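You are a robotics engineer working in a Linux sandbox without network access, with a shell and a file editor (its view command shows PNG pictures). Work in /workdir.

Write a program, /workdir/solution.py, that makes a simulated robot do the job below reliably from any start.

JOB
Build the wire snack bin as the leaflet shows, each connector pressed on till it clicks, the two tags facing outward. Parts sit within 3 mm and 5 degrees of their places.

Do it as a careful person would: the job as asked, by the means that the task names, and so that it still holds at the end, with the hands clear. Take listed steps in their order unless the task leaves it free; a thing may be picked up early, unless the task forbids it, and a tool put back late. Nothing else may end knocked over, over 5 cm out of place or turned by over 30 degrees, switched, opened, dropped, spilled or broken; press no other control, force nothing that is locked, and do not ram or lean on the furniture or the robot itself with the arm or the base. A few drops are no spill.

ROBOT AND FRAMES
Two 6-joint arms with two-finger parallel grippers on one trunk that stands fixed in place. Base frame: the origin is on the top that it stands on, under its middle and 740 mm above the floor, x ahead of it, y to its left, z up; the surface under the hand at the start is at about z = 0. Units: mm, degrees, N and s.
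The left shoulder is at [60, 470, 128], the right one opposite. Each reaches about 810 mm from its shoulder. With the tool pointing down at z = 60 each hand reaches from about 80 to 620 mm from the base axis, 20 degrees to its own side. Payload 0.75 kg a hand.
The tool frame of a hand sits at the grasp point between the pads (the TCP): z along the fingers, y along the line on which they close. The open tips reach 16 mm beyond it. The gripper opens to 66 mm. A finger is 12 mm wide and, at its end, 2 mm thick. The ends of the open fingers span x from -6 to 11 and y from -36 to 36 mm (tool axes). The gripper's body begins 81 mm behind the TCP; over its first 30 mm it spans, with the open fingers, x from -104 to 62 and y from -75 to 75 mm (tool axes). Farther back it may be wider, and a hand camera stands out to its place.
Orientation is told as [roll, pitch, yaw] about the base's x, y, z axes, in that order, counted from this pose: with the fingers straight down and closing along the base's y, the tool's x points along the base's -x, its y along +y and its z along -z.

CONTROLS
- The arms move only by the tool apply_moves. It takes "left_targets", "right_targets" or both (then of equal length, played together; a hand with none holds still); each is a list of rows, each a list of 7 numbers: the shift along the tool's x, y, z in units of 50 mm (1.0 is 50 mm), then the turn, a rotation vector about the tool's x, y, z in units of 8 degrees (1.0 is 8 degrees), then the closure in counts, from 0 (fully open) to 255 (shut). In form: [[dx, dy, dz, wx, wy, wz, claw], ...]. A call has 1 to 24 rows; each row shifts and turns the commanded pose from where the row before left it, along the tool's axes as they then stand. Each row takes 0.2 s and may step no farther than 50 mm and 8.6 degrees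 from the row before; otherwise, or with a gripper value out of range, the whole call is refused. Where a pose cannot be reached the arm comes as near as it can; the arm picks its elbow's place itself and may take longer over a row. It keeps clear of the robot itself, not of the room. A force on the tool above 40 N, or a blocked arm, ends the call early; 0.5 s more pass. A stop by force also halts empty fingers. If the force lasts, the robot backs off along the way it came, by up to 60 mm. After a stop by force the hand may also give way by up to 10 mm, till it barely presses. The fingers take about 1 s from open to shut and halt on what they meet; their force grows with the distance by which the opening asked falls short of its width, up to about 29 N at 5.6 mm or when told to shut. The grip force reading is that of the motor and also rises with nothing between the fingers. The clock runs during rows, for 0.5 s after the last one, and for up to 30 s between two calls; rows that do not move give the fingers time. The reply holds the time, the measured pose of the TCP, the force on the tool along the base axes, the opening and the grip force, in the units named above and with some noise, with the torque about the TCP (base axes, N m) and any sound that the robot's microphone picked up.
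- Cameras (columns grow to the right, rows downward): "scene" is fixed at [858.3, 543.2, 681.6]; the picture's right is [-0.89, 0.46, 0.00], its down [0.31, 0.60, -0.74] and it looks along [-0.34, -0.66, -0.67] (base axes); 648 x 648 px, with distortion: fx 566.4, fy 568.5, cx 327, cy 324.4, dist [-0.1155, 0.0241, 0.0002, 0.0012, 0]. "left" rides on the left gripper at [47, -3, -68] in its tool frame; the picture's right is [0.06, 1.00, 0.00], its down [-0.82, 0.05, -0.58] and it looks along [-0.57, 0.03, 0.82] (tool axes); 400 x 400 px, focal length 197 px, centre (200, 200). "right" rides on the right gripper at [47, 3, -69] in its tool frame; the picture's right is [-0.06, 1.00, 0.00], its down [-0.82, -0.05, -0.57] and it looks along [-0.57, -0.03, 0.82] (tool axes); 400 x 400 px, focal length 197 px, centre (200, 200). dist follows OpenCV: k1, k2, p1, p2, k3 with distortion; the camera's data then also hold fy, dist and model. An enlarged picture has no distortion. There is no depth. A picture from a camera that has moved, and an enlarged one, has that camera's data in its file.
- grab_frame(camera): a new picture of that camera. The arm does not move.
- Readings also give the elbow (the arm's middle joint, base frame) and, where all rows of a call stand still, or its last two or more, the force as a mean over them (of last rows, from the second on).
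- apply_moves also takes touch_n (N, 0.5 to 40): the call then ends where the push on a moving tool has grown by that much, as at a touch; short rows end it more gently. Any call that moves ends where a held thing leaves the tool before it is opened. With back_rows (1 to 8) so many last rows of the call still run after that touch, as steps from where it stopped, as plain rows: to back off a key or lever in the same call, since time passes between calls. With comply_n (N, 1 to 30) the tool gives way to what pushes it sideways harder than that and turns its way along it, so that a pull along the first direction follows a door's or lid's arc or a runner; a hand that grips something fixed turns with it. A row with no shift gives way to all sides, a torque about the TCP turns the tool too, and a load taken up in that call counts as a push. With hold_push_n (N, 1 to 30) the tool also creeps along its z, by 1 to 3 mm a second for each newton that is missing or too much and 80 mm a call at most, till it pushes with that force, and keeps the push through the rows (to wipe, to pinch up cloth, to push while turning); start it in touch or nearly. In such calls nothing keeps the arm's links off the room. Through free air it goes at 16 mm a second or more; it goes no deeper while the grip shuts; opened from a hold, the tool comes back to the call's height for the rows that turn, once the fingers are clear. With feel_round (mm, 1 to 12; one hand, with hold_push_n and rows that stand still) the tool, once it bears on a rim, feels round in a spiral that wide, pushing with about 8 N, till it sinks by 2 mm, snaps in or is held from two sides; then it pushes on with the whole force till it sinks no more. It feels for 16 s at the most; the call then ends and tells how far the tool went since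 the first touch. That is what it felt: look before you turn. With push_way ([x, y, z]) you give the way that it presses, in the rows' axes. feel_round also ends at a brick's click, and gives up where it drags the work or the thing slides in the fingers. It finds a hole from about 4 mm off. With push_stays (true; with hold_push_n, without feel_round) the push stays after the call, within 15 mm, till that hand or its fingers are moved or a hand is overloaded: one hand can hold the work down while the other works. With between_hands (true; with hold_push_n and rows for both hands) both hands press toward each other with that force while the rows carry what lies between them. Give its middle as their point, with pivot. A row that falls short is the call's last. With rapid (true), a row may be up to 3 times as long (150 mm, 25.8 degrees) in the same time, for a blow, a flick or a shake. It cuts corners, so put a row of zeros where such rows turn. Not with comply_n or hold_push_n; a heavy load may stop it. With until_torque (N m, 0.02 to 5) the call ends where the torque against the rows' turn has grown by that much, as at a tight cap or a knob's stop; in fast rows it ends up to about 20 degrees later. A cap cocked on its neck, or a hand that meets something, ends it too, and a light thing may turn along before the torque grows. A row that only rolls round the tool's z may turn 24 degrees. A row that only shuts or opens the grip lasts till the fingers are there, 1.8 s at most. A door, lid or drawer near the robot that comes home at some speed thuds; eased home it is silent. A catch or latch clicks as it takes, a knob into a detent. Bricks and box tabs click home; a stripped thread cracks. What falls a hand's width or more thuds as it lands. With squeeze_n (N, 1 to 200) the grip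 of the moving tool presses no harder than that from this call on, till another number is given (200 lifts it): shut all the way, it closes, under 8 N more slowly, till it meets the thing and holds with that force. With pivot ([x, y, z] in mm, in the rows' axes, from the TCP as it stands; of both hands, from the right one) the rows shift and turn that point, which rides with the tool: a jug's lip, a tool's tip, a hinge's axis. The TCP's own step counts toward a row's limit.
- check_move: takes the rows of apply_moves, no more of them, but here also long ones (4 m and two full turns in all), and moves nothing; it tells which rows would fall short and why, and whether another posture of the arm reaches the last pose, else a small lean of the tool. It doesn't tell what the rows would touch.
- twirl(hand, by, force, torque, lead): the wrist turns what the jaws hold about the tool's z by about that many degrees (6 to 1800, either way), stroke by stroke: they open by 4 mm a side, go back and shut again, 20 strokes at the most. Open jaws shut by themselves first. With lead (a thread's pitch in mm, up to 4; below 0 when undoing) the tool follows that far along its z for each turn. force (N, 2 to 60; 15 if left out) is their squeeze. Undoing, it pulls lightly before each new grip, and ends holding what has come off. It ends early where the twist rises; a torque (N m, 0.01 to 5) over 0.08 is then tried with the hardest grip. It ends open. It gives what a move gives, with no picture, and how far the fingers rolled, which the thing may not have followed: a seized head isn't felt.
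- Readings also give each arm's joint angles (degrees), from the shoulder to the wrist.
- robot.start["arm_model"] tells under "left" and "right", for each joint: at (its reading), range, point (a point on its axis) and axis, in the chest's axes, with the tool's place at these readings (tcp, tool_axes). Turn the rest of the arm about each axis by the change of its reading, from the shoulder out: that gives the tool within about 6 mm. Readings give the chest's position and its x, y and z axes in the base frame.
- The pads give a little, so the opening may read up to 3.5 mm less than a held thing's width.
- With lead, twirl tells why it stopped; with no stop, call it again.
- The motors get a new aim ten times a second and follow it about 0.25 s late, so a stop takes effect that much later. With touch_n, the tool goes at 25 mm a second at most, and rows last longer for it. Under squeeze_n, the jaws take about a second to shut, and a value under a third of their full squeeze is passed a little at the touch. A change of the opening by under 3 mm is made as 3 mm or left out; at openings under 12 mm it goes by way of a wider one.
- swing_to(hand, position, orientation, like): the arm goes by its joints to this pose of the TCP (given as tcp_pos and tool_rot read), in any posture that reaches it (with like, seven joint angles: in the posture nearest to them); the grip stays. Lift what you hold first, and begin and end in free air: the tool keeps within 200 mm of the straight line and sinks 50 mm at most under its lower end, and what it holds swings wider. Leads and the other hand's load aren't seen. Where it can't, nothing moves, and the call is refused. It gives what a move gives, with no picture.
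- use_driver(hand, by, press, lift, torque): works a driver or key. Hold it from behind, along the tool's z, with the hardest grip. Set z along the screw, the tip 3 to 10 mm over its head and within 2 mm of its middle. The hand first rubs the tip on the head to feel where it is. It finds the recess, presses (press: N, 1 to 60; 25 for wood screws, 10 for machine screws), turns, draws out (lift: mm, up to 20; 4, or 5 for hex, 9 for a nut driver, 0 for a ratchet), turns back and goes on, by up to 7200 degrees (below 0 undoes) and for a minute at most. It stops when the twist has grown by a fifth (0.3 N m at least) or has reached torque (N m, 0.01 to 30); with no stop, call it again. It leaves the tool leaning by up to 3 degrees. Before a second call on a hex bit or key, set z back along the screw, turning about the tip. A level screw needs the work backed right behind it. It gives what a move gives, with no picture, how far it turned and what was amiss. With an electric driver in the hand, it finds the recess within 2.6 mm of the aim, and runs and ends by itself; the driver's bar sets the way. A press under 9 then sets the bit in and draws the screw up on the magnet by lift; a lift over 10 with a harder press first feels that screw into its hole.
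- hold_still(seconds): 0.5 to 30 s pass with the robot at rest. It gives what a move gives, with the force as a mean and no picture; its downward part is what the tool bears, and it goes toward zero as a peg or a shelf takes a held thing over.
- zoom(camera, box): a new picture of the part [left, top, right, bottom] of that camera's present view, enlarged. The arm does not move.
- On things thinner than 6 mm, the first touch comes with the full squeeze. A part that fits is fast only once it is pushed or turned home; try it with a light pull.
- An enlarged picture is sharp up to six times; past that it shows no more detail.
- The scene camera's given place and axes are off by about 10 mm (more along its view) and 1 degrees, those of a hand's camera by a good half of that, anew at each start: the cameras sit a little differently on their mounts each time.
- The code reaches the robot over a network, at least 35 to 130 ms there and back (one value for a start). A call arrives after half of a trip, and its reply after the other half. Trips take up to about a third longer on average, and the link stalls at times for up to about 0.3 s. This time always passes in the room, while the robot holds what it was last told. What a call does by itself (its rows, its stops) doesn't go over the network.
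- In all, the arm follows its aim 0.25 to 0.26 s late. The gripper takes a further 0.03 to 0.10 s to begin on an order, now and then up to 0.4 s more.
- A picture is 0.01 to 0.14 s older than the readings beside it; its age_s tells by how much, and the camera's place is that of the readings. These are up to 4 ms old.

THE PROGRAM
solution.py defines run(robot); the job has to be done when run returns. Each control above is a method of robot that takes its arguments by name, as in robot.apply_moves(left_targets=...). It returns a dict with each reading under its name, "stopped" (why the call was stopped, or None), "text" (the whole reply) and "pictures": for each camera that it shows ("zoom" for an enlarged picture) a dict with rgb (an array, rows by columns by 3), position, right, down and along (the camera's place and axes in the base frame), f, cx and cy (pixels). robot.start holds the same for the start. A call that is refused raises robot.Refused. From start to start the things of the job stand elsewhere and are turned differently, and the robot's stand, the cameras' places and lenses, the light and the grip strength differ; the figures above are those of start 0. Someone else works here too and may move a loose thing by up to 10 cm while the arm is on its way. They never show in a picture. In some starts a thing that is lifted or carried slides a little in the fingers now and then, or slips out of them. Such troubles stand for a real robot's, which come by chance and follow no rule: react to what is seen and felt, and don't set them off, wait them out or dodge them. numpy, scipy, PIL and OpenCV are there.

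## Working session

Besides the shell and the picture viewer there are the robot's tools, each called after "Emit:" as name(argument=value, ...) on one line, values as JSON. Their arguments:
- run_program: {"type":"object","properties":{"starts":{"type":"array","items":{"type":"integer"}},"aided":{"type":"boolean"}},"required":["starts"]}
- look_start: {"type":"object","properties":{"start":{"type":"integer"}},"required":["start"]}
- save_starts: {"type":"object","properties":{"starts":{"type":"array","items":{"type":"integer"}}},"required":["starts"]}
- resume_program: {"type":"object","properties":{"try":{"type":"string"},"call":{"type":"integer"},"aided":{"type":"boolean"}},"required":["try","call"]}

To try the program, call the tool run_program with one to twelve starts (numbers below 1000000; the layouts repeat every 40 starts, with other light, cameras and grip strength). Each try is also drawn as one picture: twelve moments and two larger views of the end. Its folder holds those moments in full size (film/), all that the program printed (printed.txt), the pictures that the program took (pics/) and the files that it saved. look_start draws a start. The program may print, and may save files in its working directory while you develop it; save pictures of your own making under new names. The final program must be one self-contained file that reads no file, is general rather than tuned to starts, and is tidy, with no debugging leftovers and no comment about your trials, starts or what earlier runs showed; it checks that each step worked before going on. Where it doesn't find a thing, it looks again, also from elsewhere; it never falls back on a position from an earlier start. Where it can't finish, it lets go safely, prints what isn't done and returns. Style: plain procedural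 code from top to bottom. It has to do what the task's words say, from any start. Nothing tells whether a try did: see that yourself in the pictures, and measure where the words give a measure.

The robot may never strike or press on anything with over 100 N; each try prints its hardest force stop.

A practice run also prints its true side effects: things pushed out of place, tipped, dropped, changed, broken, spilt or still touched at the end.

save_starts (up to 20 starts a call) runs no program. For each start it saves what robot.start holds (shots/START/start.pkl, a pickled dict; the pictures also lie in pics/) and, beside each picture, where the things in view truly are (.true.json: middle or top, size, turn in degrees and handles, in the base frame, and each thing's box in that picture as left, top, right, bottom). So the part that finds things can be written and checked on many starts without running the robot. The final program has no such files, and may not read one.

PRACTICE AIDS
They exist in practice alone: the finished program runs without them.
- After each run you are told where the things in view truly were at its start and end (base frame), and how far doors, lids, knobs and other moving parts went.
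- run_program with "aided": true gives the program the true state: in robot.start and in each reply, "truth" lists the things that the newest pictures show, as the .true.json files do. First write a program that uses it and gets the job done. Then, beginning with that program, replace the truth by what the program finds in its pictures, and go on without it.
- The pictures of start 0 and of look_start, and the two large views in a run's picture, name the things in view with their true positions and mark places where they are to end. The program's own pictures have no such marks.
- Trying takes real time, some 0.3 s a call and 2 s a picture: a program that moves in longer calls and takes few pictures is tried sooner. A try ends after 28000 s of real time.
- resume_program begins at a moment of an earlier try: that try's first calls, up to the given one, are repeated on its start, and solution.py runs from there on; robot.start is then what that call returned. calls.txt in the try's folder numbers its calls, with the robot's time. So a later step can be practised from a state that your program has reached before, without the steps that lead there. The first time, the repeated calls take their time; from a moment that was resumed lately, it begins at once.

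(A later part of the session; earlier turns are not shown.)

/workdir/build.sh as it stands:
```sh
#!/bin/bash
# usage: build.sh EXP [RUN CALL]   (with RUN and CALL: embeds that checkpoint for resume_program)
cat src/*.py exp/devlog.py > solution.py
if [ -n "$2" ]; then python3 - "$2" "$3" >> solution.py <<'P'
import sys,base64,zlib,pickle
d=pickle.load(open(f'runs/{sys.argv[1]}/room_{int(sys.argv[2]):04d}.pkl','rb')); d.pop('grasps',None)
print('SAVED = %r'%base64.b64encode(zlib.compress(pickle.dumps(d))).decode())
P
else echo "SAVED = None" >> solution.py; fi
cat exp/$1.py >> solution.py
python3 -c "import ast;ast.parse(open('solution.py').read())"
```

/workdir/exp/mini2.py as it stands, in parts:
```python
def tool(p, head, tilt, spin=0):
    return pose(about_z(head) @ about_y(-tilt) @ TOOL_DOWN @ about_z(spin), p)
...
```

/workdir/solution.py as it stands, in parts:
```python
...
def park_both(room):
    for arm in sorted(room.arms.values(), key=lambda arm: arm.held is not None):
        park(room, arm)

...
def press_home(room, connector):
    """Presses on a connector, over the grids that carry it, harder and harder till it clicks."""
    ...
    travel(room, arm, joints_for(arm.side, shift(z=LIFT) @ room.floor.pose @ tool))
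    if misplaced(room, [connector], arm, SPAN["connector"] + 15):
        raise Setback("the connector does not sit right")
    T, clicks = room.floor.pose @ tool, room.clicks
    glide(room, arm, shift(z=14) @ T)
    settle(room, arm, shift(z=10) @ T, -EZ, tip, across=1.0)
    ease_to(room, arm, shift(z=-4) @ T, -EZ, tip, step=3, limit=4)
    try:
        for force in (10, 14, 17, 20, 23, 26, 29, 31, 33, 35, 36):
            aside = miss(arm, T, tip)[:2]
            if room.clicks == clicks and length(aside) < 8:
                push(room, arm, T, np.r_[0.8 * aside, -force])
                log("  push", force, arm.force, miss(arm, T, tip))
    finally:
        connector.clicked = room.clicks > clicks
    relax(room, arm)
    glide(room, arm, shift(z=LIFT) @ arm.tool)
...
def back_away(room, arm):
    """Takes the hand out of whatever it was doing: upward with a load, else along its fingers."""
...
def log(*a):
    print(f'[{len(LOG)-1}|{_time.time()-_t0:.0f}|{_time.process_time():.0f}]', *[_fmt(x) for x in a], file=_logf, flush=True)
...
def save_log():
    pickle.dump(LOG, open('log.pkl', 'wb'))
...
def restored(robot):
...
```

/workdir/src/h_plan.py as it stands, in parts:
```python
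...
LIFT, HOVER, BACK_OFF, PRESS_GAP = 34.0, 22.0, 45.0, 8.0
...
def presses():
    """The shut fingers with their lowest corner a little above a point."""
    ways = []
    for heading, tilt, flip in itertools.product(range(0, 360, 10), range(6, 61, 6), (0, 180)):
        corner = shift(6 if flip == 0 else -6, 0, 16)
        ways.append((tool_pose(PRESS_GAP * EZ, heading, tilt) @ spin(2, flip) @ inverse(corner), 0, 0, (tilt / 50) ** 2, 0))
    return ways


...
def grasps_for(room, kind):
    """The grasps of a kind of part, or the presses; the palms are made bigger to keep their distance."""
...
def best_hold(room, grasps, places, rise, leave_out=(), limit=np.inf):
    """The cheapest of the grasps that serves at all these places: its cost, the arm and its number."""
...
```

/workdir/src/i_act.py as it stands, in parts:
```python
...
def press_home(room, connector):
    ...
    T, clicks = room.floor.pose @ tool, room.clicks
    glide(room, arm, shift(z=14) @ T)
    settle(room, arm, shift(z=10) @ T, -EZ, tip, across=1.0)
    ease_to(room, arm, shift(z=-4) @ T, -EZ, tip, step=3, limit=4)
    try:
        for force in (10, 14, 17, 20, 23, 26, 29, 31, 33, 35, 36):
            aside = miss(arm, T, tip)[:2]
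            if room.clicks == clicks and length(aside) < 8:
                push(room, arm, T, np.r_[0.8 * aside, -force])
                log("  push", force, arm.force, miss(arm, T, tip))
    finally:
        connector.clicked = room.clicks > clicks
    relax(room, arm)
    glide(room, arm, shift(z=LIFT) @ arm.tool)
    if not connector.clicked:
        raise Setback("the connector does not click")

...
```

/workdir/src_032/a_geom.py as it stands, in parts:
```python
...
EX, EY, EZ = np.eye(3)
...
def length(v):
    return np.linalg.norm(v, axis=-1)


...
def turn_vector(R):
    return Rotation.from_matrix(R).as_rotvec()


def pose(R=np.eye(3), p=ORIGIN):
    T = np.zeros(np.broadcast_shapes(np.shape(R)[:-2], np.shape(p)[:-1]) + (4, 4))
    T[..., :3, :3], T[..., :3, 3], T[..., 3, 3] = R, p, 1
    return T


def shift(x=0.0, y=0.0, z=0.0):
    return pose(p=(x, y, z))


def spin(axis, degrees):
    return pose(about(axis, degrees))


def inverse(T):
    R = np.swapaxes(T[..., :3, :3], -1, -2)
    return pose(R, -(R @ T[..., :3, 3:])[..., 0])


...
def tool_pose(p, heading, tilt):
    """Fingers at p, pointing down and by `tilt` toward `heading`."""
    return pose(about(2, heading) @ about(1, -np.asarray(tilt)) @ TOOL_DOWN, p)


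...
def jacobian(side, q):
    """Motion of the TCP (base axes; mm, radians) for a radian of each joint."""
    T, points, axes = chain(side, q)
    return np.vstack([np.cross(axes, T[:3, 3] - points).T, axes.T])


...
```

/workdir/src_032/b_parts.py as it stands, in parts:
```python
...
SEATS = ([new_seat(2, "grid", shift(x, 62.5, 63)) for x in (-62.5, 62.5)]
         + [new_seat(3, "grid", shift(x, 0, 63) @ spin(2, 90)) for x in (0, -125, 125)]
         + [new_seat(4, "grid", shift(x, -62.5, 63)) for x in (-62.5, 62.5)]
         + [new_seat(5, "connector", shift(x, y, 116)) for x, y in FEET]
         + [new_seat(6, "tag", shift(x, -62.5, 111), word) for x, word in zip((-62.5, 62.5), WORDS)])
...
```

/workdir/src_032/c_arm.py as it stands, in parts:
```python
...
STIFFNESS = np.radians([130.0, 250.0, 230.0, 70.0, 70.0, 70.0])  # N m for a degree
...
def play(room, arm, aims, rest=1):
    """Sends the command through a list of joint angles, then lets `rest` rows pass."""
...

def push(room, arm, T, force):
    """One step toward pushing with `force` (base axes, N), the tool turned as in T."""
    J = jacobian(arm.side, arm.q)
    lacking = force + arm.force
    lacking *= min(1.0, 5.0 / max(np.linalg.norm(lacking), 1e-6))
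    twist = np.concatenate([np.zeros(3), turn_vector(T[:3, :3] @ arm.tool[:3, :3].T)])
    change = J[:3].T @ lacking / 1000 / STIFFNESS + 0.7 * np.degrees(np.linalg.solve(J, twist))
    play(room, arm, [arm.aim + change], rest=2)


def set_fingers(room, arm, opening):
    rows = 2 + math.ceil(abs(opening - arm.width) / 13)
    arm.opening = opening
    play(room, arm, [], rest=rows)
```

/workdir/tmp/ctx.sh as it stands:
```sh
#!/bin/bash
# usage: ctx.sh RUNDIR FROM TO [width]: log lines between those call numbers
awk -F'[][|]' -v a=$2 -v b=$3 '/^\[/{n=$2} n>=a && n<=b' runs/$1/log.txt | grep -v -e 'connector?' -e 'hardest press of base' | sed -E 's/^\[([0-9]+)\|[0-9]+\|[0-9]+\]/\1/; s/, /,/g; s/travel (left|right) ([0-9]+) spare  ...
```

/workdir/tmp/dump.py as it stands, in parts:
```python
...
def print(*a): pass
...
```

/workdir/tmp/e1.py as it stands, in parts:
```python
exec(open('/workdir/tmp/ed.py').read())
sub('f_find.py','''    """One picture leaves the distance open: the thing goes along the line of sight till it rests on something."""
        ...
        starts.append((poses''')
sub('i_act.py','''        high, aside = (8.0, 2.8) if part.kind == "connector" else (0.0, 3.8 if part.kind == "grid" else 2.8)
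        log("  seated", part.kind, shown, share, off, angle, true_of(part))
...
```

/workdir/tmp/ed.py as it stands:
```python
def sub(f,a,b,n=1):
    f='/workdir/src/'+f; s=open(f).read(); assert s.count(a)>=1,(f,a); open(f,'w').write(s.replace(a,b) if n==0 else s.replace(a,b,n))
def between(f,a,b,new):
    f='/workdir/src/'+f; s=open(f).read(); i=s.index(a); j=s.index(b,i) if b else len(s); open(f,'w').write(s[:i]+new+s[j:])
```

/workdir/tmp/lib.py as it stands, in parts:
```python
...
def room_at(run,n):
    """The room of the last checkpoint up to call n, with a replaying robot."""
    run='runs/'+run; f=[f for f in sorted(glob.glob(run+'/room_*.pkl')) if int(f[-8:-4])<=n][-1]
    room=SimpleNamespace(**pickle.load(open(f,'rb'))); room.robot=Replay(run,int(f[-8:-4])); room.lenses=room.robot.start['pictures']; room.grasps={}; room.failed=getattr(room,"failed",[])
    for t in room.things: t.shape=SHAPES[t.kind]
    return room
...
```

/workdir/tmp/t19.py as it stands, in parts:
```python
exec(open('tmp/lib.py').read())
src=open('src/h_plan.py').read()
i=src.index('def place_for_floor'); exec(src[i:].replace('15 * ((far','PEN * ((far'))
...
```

```bash
cd /workdir && cat > tmp/t35.py <<'P'
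exec(open('tmp/lib.py').read())
print(open('src/a_geom.py').read().split('def posture_cost')[1].split('\n\n\n')[0])
for run in ('030_start41','030_start42','030_start49','031_start81','031_start82','031_start87','031_start92','032_start120','032_start98','032_start99'):
    room=room_at(run,9999); room.unrest=0
    room.things=[t for t in room.things if t.kind!='tag']
    for a in room.arms.values(): a.held=None
    options=grasps_for(room,'press'); tilts=np.array([t for h,t,f in itertools.product(range(0,360,10),range(6,61,6),(0,180))])
    for seat in SEATS:
        if seat.kind!='connector': continue
        place=seat.place; spot = shift(*(-5.5 * np.sign(place[:2, 3])), 10) @ place
        c,arm,n=best_hold(room,options,[room.floor.pose@spot],LIFT)
        if arm is None or tilts[n]>44:
            out=[]
            for rise,back in ((34,45),(20,45),(20,15)):
                BACK_OFF=back
                o=SimpleNamespace(**vars(options)); o.cost=np.where(tilts>44,np.inf,options.cost)
                c2,arm2,n2=best_hold(room,o,[room.floor.pose@spot],rise); out.append(round(float(c2),1))
            BACK_OFF=45
            print(run,(room.floor.pose@spot)[:2,3],round(c,1),n and tilts[n],out)
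P
python3 tmp/t35.py
```

```text
(q):
    """Infinite beyond the joints' working range; high near its ends and with the arm stretched out."""
    room_left = np.minimum(q - JOINT_LOW, JOINT_HIGH - q)
    cost = (np.maximum(1 - room_left / [20, 20, 30, 40, 25, 25], 0) ** 2) @ [1, 1, 4, 1, 2, 1]
    cost += (np.maximum(58 - q[..., 2], 0) / 11) ** 2
    return np.where((room_left > 0).all(axis=-1), cost + np.abs(q[..., 5]) / 400, np.inf)
030_start41 [610.   38.5] 1.5 54 [6.4, 5.5, 5.5]
030_start41 [648.8 -68.7] 1.7 54 [inf, inf, inf]
030_start42 [601.4  15. ] 1.6 54 [inf, inf, inf]
030_start49 [599.8 -29.9] 1.4 48 [4.8, 4.2, 4.2]
031_start81 [605.1  61.2] 1.1 48 [1.8, 1.5, 1.5]
031_start81 [620.7 -51.8] 1.6 48 [5.9, 5.1, 5.1]
031_start82 [595.8   5.3] 1.7 54 [inf, inf, inf]
031_start87 [469.4  77.4] 1.0 48 [2.0, 1.7, 1.7]
031_start87 [585.2  47.9] 3.0 60 [inf, inf, inf]
031_start92 [583.5  37. ] 1.0 48 [1.5, 1.3, 1.3]
032_start120 [581.8   8.3] 1.4 48 [5.0, 4.3, 4.3]
032_start98 [624.6  74.7] 1.1 48 [2.9, 2.5, 2.5]
032_start98 [581.1 -36.6] 1.1 48 [1.2, 1.0, 1.0]
```

```bash
cd /workdir && python3 - <<'P'
exec(open('tmp/ed.py').read())
sub('i_act.py','push(room, arm, T, np.r_[0.8 * aside, -force])','push(room, arm, T, force, aside)')
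between('c_arm.py','def push(','def set_fingers(','''def push(room, arm, T, force, aside):
    """One step toward pushing down with that force, the tool turned as in T. A tip that skates is led back by `aside`."""
    J = jacobian(arm.side, arm.q)
    lacking = arm.force * [0.4, 0.4, 1] - force * EZ
    lacking *= min(1.0, 5.0 / max(length(lacking), 1e-6))
    twist = np.r_[aside * (1 - 1 / max(length(aside), 1)), 0, turn_vector(T[:3, :3] @ arm.tool[:3, :3].T)]
    change = J[:3].T @ lacking / 1000 / STIFFNESS + 0.7 * np.degrees(np.linalg.solve(J, twist))
    play(room, arm, [arm.aim + change], rest=2)


''')
sub('h_plan.py','''        ways.append((tool_pose(PRESS_GAP * EZ, heading, tilt) @ spin(2, flip) @ inverse(corner), 0, 0, (tilt / 50) ** 2, 0))''',
'''        cost = (tilt / 50) ** 2 + 2 * (tilt > 45)  # a finger that lies so flat skates on the connector
        ways.append((tool_pose(PRESS_GAP * EZ, heading, tilt) @ spin(2, flip) @ inverse(corner), 0, 0, cost, 0))''')
P
grep -n "^def length" -A3 src/a_geom.py; grep -n "^def jacobian" -A8 src/a_geom.py; sed -i 's/2 \* (tilt > 45)/0 * (tilt > 45)/' src/h_plan.py; ./build.sh e16 032_start99 807;  sed -i 's/0 \* (tilt > 45)/2 * (tilt > 45)/' src/h_plan.py
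```

```text
25:def length(v):
26-    return np.linalg.norm(v, axis=-1)
27-
28-
145:def jacobian(side, q):
146-    """Motion of the TCP (base axes; mm, radians) for a radian of each joint."""
147-    T, points, axes = chain(side, q)
148-    return np.vstack([np.cross(axes, T[:3, 3] - points).T, axes.T])
149-
150-
151-def joints_for(side, T, like=None):
152-    """Joint angles for a tool pose, elbow up; NaN where it is too far."""
153-    s = SIGN[side]
```

Emit:
resume_program(try="runs/032_start99", call=807)

```text
start 99: the program ran to its end; ended at 1125 s after 27 calls; force stops 0; side effects: none; picture: runs/034_start99/film.png
truly, at the start (base frame, mm): wire bin floor middle [500.0, -52.0, 10.0], turned -178.0 degrees; wire grid middle [593.0, -290.0, 67.0], turned 98.0 degrees; wire grid middle [557.0, -295.0, 67.0], turned 98.0 degrees; wire grid middle [520.0, -300.0, 67.0], turned 98.0 degrees; wire grid middle [484.0, -305.0, 67.0], turned 98.0 degrees; wire grid middle [447.0, -311.0, 67.0], turned 98.0 degrees; wire grid middle [410.0, -316.0, 67.0], turned 98.0 degrees; wire grid middle [374.0, -321.0, 67.0], turned 98.0 degrees; sweet tag middle [368.0, 367.0, 36.0], turned 89.0 degrees; salty tag middle [366.0, 277.0, 36.0], turned 89.0 degrees; slotted connector middle [595.0, 269.0, 19.0], turned 37.0 degrees; slotted connector middle [606.0, 345.0, 16.0], turned 25.0 degrees; slotted connector middle [480.0, 246.0, 19.0], turned 180.0 degrees; slotted connector middle [486.0, 332.0, 19.0], turned 22.0 degrees; slotted connector middle [426.0, 280.0, 19.0], turned -171.0 degrees; slotted connector middle [428.0, 334.0, 19.0], turned -83.0 degrees
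truly, at the end (base frame, mm): wire bin floor middle [472.0, -67.0, 10.0], turned -167.0 degrees; wire grid middle [519.0, 8.0, 63.0], turned -77.0 degrees; wire grid middle [398.0, -21.0, 63.0], turned 13.0 degrees; wire grid middle [594.0, -39.0, 63.0], turned -168.0 degrees; wire grid middle [473.0, -68.0, 63.0], turned -66.0 degrees; wire grid middle [351.0, -96.0, 63.0], turned 103.0 degrees; wire grid middle [548.0, -114.0, 63.0], turned -66.0 degrees; wire grid middle [426.0, -143.0, 63.0], turned 13.0 degrees; sweet tag middle [367.0, 368.0, 36.0], turned 88.0 degrees; salty tag middle [364.0, 278.0, 36.0], turned 88.0 degrees; slotted connector middle [594.0, 270.0, 19.0], turned 37.0 degrees; slotted connector middle [605.0, 344.0, 16.0], turned 25.0 degrees; slotted connector middle [458.0, -7.0, 116.0], turned -77.0 degrees; slotted connector middle [336.0, -35.0, 116.0], turned -77.0 degrees; slotted connector middle [580.0, 22.0, 116.0], turned -77.0 degrees; slotted connector middle [426.0, 335.0, 19.0], turned -83.0 degrees
```

```bash
cd /workdir && tmp/ctx.sh 034_start99 0 199 150 | grep -v "seen"
```

```text
3 CHECKPOINT calibrated (restored)
3 travel left 2 3.0 [350.0,500.0,290.0,180.0,40.0,112.0]
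7 travel left 1 12.43 [562.9,23.3,174.6,-179.9,47.9,133.7]
11   seated connector 226 0.87 [-0.4,-0.1,0.5] 1.77 None
20   push 10 [0.9,-0.1,7.2] [-0.1,-1.2,-2.1]
21   push 14 [2.2,-1.9,14.4] [1.7,-0.3,-1.2]
22   push 17 [1.3,-1.8,17.2] [2.4,0.1,-1.1]
23   push 20 [-3.2,1.7,18.9] [2.8,0.4,-1.0]
24   push 23 [-2.7,1.0,23.9] [4.8,1.8,-0.5]
25   TEXT apply_moves ['heard: snap']
25   push 26 [-4.6,2.7,24.9] [4.9,1.5,0.0]
```

```bash
cd /workdir && cat > exp/e16.py <<'P'

def run(robot):
    try:
        room = restored(robot)
        back_away(room, room.arms["left"]); park_both(room)
        options = grasps_for(room, "press")
        tilts = np.array([t for h, t, f in itertools.product(range(0, 360, 10), range(6, 61, 6), (0, 180))])
        parts = [t for t in room.things if t.kind == "connector" and t.seat]
        parts.sort(key=lambda t: -t.pose[0, 3])
        for k in range(10):
            options.cost = np.where(tilts == (48, 54)[k % 2], 0, np.inf); room.unrest = 1.0
            try:
                press_home(room, parts[0 if k < 6 else 1])
            except Setback as e: log("SETBACK", e)
    except Exception:
        log(_tb.format_exc())
    finally:
        save_log()
P
./build.sh e16 032_start99 807; sed -i 's/(10, 14, 17, 20, 23, 26, 29, 31, 33, 35, 36)/(10, 14, 17, 20, 23, 26, 29)/' solution.py
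```

```text
(no output)
```

Emit:
resume_program(try="runs/032_start99", call=807)

```text
start 99: the program ran to its end; ended at 1348 s after 215 calls; force stops 0; side effects: none; picture: runs/035_start99/film.png
truly, at the start (base frame, mm): wire bin floor middle [500.0, -52.0, 10.0], turned -178.0 degrees; wire grid middle [593.0, -290.0, 67.0], turned 98.0 degrees; wire grid middle [557.0, -295.0, 67.0], turned 98.0 degrees; wire grid middle [520.0, -300.0, 67.0], turned 98.0 degrees; wire grid middle [484.0, -305.0, 67.0], turned 98.0 degrees; wire grid middle [447.0, -311.0, 67.0], turned 98.0 degrees; wire grid middle [410.0, -316.0, 67.0], turned 98.0 degrees; wire grid middle [374.0, -321.0, 67.0], turned 98.0 degrees; sweet tag middle [368.0, 367.0, 36.0], turned 89.0 degrees; salty tag middle [366.0, 277.0, 36.0], turned 89.0 degrees; slotted connector middle [595.0, 269.0, 19.0], turned 37.0 degrees; slotted connector middle [606.0, 345.0, 16.0], turned 25.0 degrees; slotted connector middle [480.0, 246.0, 19.0], turned 180.0 degrees; slotted connector middle [486.0, 332.0, 19.0], turned 22.0 degrees; slotted connector middle [426.0, 280.0, 19.0], turned -171.0 degrees; slotted connector middle [428.0, 334.0, 19.0], turned -83.0 degrees
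truly, at the end (base frame, mm): wire bin floor middle [472.0, -67.0, 10.0], turned -167.0 degrees; wire grid middle [519.0, 8.0, 63.0], turned -77.0 degrees; wire grid middle [398.0, -21.0, 63.0], turned 13.0 degrees; wire grid middle [594.0, -39.0, 63.0], turned 114.0 degrees; wire grid middle [473.0, -68.0, 63.0], turned -66.0 degrees; wire grid middle [351.0, -96.0, 63.0], turned 103.0 degrees; wire grid middle [548.0, -114.0, 63.0], turned -66.0 degrees; wire grid middle [426.0, -143.0, 63.0], turned 13.0 degrees; sweet tag middle [367.0, 368.0, 36.0], turned 88.0 degrees; salty tag middle [364.0, 278.0, 36.0], turned 88.0 degrees; slotted connector middle [594.0, 270.0, 19.0], turned 37.0 degrees; slotted connector middle [605.0, 344.0, 16.0], turned 25.0 degrees; slotted connector middle [458.0, -7.0, 116.0], turned -77.0 degrees; slotted connector middle [337.0, -35.0, 116.0], turned -77.0 degrees; slotted connector middle [580.0, 22.0, 116.0], turned -77.0 degrees; slotted connector middle [426.0, 335.0, 19.0], turned -83.0 degrees
```

```bash
cd /workdir && tmp/ctx.sh 035_start99 0 999 150 | grep -v "seen" | awk '/travel/{t=$NF} /push/{s=s" "$NF} /SETBACK|snap/{print t, s, $2; s=""}'
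```

```text
[562.9,23.3,174.6,-179.9,47.9,133.7]  [0.4,1.0,-1.6] [2.5,2.3,-1.1] [3.4,2.7,-0.7] [3.2,3.0,-0.5] TEXT
[565.6,27.7,173.9,179.7,-54.0,-66.0]  [3.6,2.9,-0.1] [0.1,0.2,4.2] [0.3,0.0,4.6] [0.5,0.2,4.6] [1.9,0.2,5.0] [1.8,-0.4,5.2] [1.7,-0.4,5.3] [1.9,-0.4,5.5] SETBACK
[564.1,23.9,175.1,179.9,47.7,143.8]  [0.0,-1.5,-0.6] [0.5,-1.3,-0.3] [0.2,-2.4,-0.1] [0.3,-2.0,-0.0] [-0.0,-1.7,-0.1] [0.9,-0.8,0.3] [0.3,-1.4,0.3] SETBACK
[564.2,26.8,174.2,-179.6,53.9,124.2]  [-0.2,-0.5,-0.9] [-0.2,-0.6,-0.7] [0.5,-1.6,-0.5] [1.1,-1.2,-0.3] [0.9,-1.2,-0.3] [0.0,-2.2,-0.1] [-0.4,-1.7,-0.0] SETBACK
[562.4,22.8,175.1,-179.9,47.9,154.0]  [0.1,-0.5,-0.5] [0.0,-0.6,-0.3] [0.1,-0.5,-0.2] [-0.1,-0.9,-0.1] [-0.1,-1.4,0.1] [-0.2,-1.5,0.2] [-0.2,-1.4,0.3] SETBACK
[560.4,21.8,174.2,179.9,-53.8,-15.9]  [1.8,-2.0,0.9] [1.6,-2.3,4.3] [1.6,0.0,4.7] [1.5,-0.2,5.0] [1.7,-0.9,5.4] [1.4,-1.1,5.5] [1.4,-1.0,5.7] SETBACK
[447.3,-13.6,175.8,179.4,47.8,-156.4]  [-1.2,1.0,-2.0] [-1.5,1.3,-1.8] [-1.4,0.9,-1.6] [-0.2,0.3,-1.6] [-0.2,0.5,-1.5] [-0.9,0.7,-1.3] [-1.0,1.1,-1.1] SETBACK
[444.0,-8.2,172.8,-179.8,54.2,-175.8]  [-0.7,0.6,-1.9] [-0.9,-0.3,-1.7] [-0.8,-0.2,-1.5] [-0.8,-0.6,-1.6] [-0.8,-0.3,-1.4] [-0.9,-0.0,-1.3] [-0.9,0.1,-1.3] SETBACK
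[453.9,-15.0,173.8,-179.6,47.9,-85.7]  [0.1,0.3,-2.2] [-0.0,0.2,-1.9] [-0.3,-0.1,-1.7] [-0.4,-0.1,-1.3] [-0.9,-0.1,-1.2] [-0.7,0.0,-1.2] [-1.1,-0.0,-1.1] SETBACK
[452.7,0.6,172.7,-179.6,54.1,94.1]  [0.8,1.2,-1.1] [0.4,0.6,-1.1] [0.4,-0.2,-1.0] [1.0,-0.2,-0.9] [0.9,0.2,-0.8] [1.0,0.2,-0.7] [1.0,0.1,-0.6] SETBACK
```

```bash
cd /workdir && tmp/ctx.sh 032_start99 868 912 170 | grep -v "TEXT\|match"; echo; tmp/ctx.sh 032_start99 958 999 170 | grep -v "TEXT\|match"
```

```text
870 plan connector cost 1.94 of 4 [['left',141,[6.2,-4.1,11.3,180.0,50.0,-33.0]],[577.7,27.5,123.4,0.2,-0.2,-166.4]]
870 STEP fit connector left
870 travel left 1 3.0 [570.8,30.1,190.7,-179.5,49.9,161.0]
871   vantage 53 1.9 1.88
871 travel right 2 38.0 [534.7,-191.3,280.7,120.4,11.3,-163.2]
875   seen floor 436 0.99 [467.8,-64.3,0.7,0.2,-0.1,-166.6] ['off',[-6.2,2.7,-9.3],'yaw',-166.63,-167.0,'tilt',0.27,0]
875   trials 1 [[76.0,184,0.91]] grip change [-1.0,1.0,0.2,0.4,-0.4,2.4] [[-0.0,0.0,0.0],[0.1,0.3,-1.1],[-0.1,-0.4,-0.1]]
875   seen connector 184 0.91 [577.4,27.7,183.0,0.7,-0.5,-164.1] ['off',[-6.6,3.7,-1.0],'yaw',-164.11,-75.0,'tilt',0.88,1]
882   seen floor 655 0.99 [468.4,-64.6,0.1,0.1,-0.2,-166.6] ['off',[-5.6,2.4,-9.9],'yaw',-166.64,-167.0,'tilt',0.24,0]
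882   trials 1 [[68.0,182,0.87]] grip change [-0.3,0.2,-0.2,0.0,0.1,-0.1] [[0.1,-0.0,0.0],[0.1,-1.6,-1.7],[0.1,0.1,-1.5]]
882   seen connector 182 0.87 [575.5,26.5,136.2,0.1,0.0,-166.6] ['off',[-5.5,3.5,-0.8],'yaw',-166.58,-78.0,'tilt',0.11,0]
886   twist 0 8.82
893   twist 3 5.13
898   twist -3 4.01
902   twist -6 3.82
907   twist 6 0.68
910   seen floor 582 0.4 [463.4,-60.7,0.4,0.0,0.2,-167.4] ['off',[-3.6,-2.7,-9.6],'yaw',-167.43,-172.0,'tilt',0.21,0]
910 SETBACK the floor is not where it should be 
910 CHECKPOINT setback
912 travel right 1 38.0 [350.0,-500.0,290.0,-180.0,40.0,-112.0]

960 plan connector cost 2.24 of 287 [['left',37,[-4.4,-4.4,10.9,180.0,40.0,-135.0]],[577.2,26.9,124.0,-0.1,-0.3,-81.1]]
960 STEP fit connector left
960 travel left 2 3.85 [555.2,60.2,172.9,-179.6,40.1,144.1]
961   vantage 85 1.9 1.9
961 travel right 1 38.0 [467.2,-96.9,238.3,116.0,2.8,171.4]
965   seen floor 721 0.99 [461.1,-54.9,0.1,0.1,-0.2,-171.2] ['off',[-5.9,2.1,-9.9],'yaw',-171.23,-172.0,'tilt',0.21,0]
965   trials 1 [[69.5,177,0.89]] grip change [0.2,-0.5,0.5,0.8,0.4,-0.4] [[0.0,-0.0,-0.0],[-1.8,-0.2,-1.3],[0.4,0.9,-0.7]]
965   seen connector 177 0.89 [557.4,56.9,160.6,0.4,0.4,-81.5] ['off',[-6.6,3.9,-1.4],'yaw',-81.52,-172.0,'tilt',0.51,1]
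971   seen floor 640 0.99 [461.3,-54.9,-0.3,0.1,-0.1,-171.1] ['off',[-5.7,2.1,-10.3],'yaw',-171.14,-172.0,'tilt',0.12,0]
971   trials 1 [[62.5,163,0.88]] grip change [0.0,-0.0,0.1,-0.1,-0.0,0.1] [[0.0,-0.0,-0.0],[-0.8,-0.7,-1.2],[0.4,0.5,-0.8]]
971   seen connector 163 0.88 [574.8,26.1,135.6,-0.5,-0.0,-81.1] ['off',[-6.2,4.1,-1.4],'yaw',-81.08,-172.0,'tilt',0.45,0]
972   twist 0 16.43
980   twist 3 5.51
984   twist -3 5.39
990   twist -6 5.8
995   twist 6 -1.45
998   seen floor 532 0.41 [459.7,-50.1,-1.0,-0.1,0.4,-172.5] ['off',[-0.3,-2.1,-11.0],'yaw',-172.53,-176.0,'tilt',0.39,0]
998 SETBACK the floor is not where it should be 
998 CHECKPOINT setback
```

```bash
cd /workdir; ls; ls runs | tail -30; wc -l src/*.py; cat build.sh; cat final.py
```

```text
build.sh
exp
final.py
pics
runs
shots
solution.py
src
src_019
src_024
src_025
src_025b
src_026
src_027
src_028
src_029
src_030
src_031
src_032
start0
tmp
030_start85
030_start88
030_start90
031_start123
031_start81
031_start82
031_start83
031_start84
031_start86
031_start87
031_start89
031_start91
031_start92
031_start93
031_start94
032_start120
032_start121
032_start122
032_start86
032_start87
032_start92
032_start94
032_start95
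032_start96
032_start97
032_start98
032_start99
033_start99
034_start99
035_start99
   219 src/a_geom.py
   185 src/b_parts.py
   174 src/c_arm.py
   357 src/d_see.py
   115 src/e_path.py
   300 src/f_find.py
   135 src/g_survey.py
   280 src/h_plan.py
   391 src/i_act.py
   218 src/j_main.py
  2374 total
#!/bin/bash
# usage: build.sh EXP [RUN CALL]   (with RUN and CALL: embeds that checkpoint for resume_program)
cat src/*.py exp/devlog.py > solution.py
if [ -n "$2" ]; then python3 - "$2" "$3" >> solution.py <<'P'
import sys,base64,zlib,pickle
d=pickle.load(open(f'runs/{sys.argv[1]}/room_{int(sys.argv[2]):04d}.pkl','rb')); d.pop('grasps',None)
print('SAVED = %r'%base64.b64encode(zlib.compress(pickle.dumps(d))).decode())
P
else echo "SAVED = None" >> solution.py; fi
cat exp/$1.py >> solution.py
python3 -c "import ast;ast.parse(open('solution.py').read())"
"""Writes solution.py without the development logging."""
import glob,re,ast,sys
s=''.join(open(f).read() for f in sorted(glob.glob('src/*.py')))
s=''.join(l for l in s.splitlines(True) if not re.match(r'\s*(log|checkpoint)\(',l))
ast.parse(s)
assert not re.search(r'\b(brief|true_of|checkpoint|_tb)\b',s)
open(sys.argv[1] if len(sys.argv)>1 else 'solution.py','w').write(s)
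```

```bash
cd /workdir; cat src/j_main.py; cat exp/e13.py
```

```text
# ------------------------------------------------------------------ after a setback


def back_away(room, arm):
    """Takes the hand out of whatever it was doing: upward with a load, else along its fingers."""
    if arm.held is not None and arm.width < EMPTY:
        forget(room, arm.held)
        arm.held = None
    if clearance(room, arm, arm.q, bulk(arm)) < 15:
        relax(room, arm)
        if arm.held is not None:
            glide(room, arm, shift(z=LIFT) @ arm.tool)
        else:
            let_go(room, arm, arm.opening or min(arm.width + 14, FULL_OPENING))


def set_aside(room, arm):
    """Lowers what the hand holds onto a free part of the table till it touches, and lets go."""
    thing, load = arm.held, bulk(arm)
    x, y, tilt = every(range(300, 580, 20), range(-460, 470, 20), (5, 25, 45))
    spots = np.c_[x, y, 0 * x]
    tools = tool_pose(spots, bearing(spots - SHOULDER[arm.side]), tilt)
    tools[:, 2, 3] = LIFT - (carry(tools, load[:, :3])[..., 2] - load[:, 3]).min(axis=1)
    q = joints_for(arm.side, tools)
    space = gaps(solids_of(others(room, thing)), np.c_[carry(tools, arm.grip[:3, 3])[:, :2], 0 * x + 10, 0 * x], 110, False)
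    cost = posture_cost(q) + (110 - space) / 15 + np.abs(y) / 400 + room.chance.uniform(0, room.unrest, len(x))
    best = np.argsort(cost)[:min(np.isfinite(cost).sum(), 40)]
    park(room, other_arm(room, arm))
    travel(room, arm, q[best[np.argmin(cost[best] + crowding(clearance(room, arm, q[best], load) / 4))]])
    ease_to(room, arm, shift(z=-LIFT - 15) @ arm.tool, -EZ, step=4, limit=4)
    let_go(room, arm, min(arm.width + 20, FULL_OPENING))
    forget(room, thing)


def find_again(room, thing, enough):
    """Looks for a big thing round its last place; gives how far it has moved."""
    known = thing.pose
    try:
        find_big(room, thing, bearing(known[:3, 0]) + np.arange(-60, 61, 2), known[:3, 3], (130, 130), enough)
    except Setback:
        move_thing(room, thing, known)
        raise
    return sum(apart(known, thing.pose))


def shows(room, views, thing):
    """Whether the views show a loose part where it was."""
    if thing.kind == "tag":
        return tag_scores(room, views, thing, thing.pose[None])[0] > 0.5
    known = thing.pose
    if thing.base is room.rack:
        locate(room, views, room.rack)
        shown, share = fit(room, views, [thing], [IN_RACK], (3, 2, 1.2))[0]
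    else:
        shown, share = locate(room, views, thing, AT_REST[thing.kind])
    log("  there?", thing.kind, shown, share, brief(thing.pose))
    if thing.base is None or not fits(thing, shown, share):
        thing.pose = known
    return fits(thing, shown, share)


def is_there(room, thing):
    """What the scene camera does not show gets a second look from close by."""
    middle, half = thing.pose[:3, 3], SPAN[thing.kind]
    return (shows(room, [look(room, "scene", middle, half)], thing)
            or shows(room, views_of(room, go_and_see(room, thing), middle, half), thing))


def look_over(room):
    """Checks the parts on the bin that no connector locks yet, and sets leaning grids upright."""
    locks = [part.pose[:3, 3] for part in room.things if part.clicked]
    parts = [part for part in room.things if part.seat
             and (part.kind == "tag" or all(length(lock - part.pose[:3, 3]) > 90 for lock in locks))]
    park_both(room)
    check_seated(room, parts, room.arms["left"], 170)
    for part in 3 * parts if all(seat.kind != "grid" for seat in open_seats(room)) else ():
        if part.kind == "grid" and off_seat(room, part, part.seat)[1] > 1.3:
            straighten(room, part)


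def take_stock(room):
    """Clears the view, and finds out where everything is now."""
    for arm in sorted(room.arms.values(), key=lambda arm: arm.held is not None):
        back_away(room, arm)
    park_both(room)
    if find_again(room, room.floor, 0.65) > 12 or 1.5 < room.unrest < 2.1:
        room.floor_placed = False
    racked = [thing for thing in room.things if thing.base is room.rack]
    for grid in racked:
        grid.pose = min(room.rack.pose @ RACK_SLOTS, key=lambda slot: apart(slot, grid.pose)[0])
    if racked:
        find_again(room, room.rack, 0.62)
    find_again(room, things_of(room, "board")[0], 0.2)
    for arm in room.arms.values():
        if arm.held is not None and room.unrest > 2:
            set_aside(room, arm)
    look_over(room)
    for thing in list(room.things):
        if thing.kind in PARTS and thing.seat is None and holder_of(room, thing) is None and not is_there(room, thing):
            forget(room, thing)
    find_parts(room)


# ------------------------------------------------------------------ the job


def place_floor(room):
    """Settles where the bin is built and which side is its front."""
    goal, flip = place_for_floor(room)
    if sum(apart(goal, room.floor.pose)) > 1:
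        slide_floor(room, goal)
        find_again(room, room.floor, 0.65)
    room.floor.pose = room.floor.pose @ flip
    room.seats, room.floor_placed = in_order(room, room.floor.pose), True


def open_seats(room):
    parts = [part_on(room, seat) for seat in room.seats]
    return [seat for seat, part in zip(room.seats, parts) if part is None or (part.kind == "connector" and not part.clicked)]


def choose_part(room, seat):
    """The part in a hand, else the one that is easiest to pick up; a fallen grid goes before those in the rack."""
    spare = [thing for thing in things_of(room, seat.kind) if thing.word == seat.word and not thing.clicked
             and (thing.seat is None or thing.kind == "connector")]
    for arm in room.arms.values():
        if any(arm.held is thing for thing in spare):
            return arm.held
        if arm.held is not None:
            set_aside(room, arm)
    if not spare or (seat.kind == "grid" and missing(room, "grid") and room.unrest < 1):
        raise Setback(f"a {seat.kind} is not to be found")
    return min(spare, key=lambda thing: 10 * (thing.base is room.rack)
               + best_hold(room, grasps_for(room, seat.kind), [thing.pose], LIFT, [thing])[0])


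def fill(room, seat):
    """A connector that will not click after several presses is taken off and set on anew."""
    part = part_on(room, seat)
    if part is None or part.presses >= 3:
        part = part or choose_part(room, seat)
        part.presses = 0
        bring(room, part, seat)
    if seat.kind == "connector":
        part.presses += 1
        press_home(room, part)


def prepare(room):
    room.things, room.margin = things_of(room, "unseen") or room.things, 45.0
    clear_view(room)
    survey(room)
    checkpoint(room, "surveyed")
    calibrate(room)
    room.margin = 22.0
    find_parts(room)
    room.prepared = True
    checkpoint(room, "calibrated")


def build(room):
    """Fills the open seats in the leaflet's order; one that gives much trouble is put off within its step."""
    if not room.floor_placed:
        place_floor(room)
    while open_seats(room):
        due = [seat for seat in open_seats(room) if seat.stage == open_seats(room)[0].stage]
        seat = due[-1 if room.unrest > 3.5 else 0]
        fill(room, seat)
        room.unrest, room.failed = 0.0, []
        if all(later.stage > seat.stage for later in open_seats(room)):
            look_over(room)
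        checkpoint(room, seat.kind)


def work(room):
    """Goes on after each setback, choosing its grasps more freely, till the bin stands or nothing helps."""
    for attempt in range(40):
        try:
            if not room.prepared:
                prepare(room)
            elif attempt:
                take_stock(room)
            build(room)
            return True
        except Exception as setback:
            log("SETBACK", setback, "" if isinstance(setback, Setback) else _tb.format_exc())
            print(f"Setback: {setback}.")
            room.unrest += 0.6
            checkpoint(room, "setback")
            if room.unrest > 5.5:
                break
    return False


def finish(room):
    """Leaves the hands empty and clear."""
    for arm in sorted(room.arms.values(), key=lambda arm: arm.held is not None):
        for _ in range(4):
            try:
                back_away(room, arm)
                if arm.held is not None:
                    set_aside(room, arm)
                park(room, arm)
                break
            except Exception as setback:
                log("SETBACK", setback, "" if isinstance(setback, Setback) else _tb.format_exc())
                print(f"Setback: {setback}.")
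                room.unrest += 1


def run(robot):
    room = new_room(robot)
    done = work(room)
    finish(room)
    print("The bin is built." if done else "The bin is not finished, or its last check failed.")
    for seat in open_seats(room):
        print(f"Not done: a {seat.kind} of the leaflet's step {seat.stage}.")

def run(robot):
    try:
        room = restored(robot) if SAVED else new_room(Logged(robot))
        if SAVED and room.unrest: take_stock(room)
        work(room)
        finish(room)
        log("END", [(s.kind, s.word) for s in open_seats(room)])
    except Exception:
        log(_tb.format_exc())
    finally:
        save_log()
```

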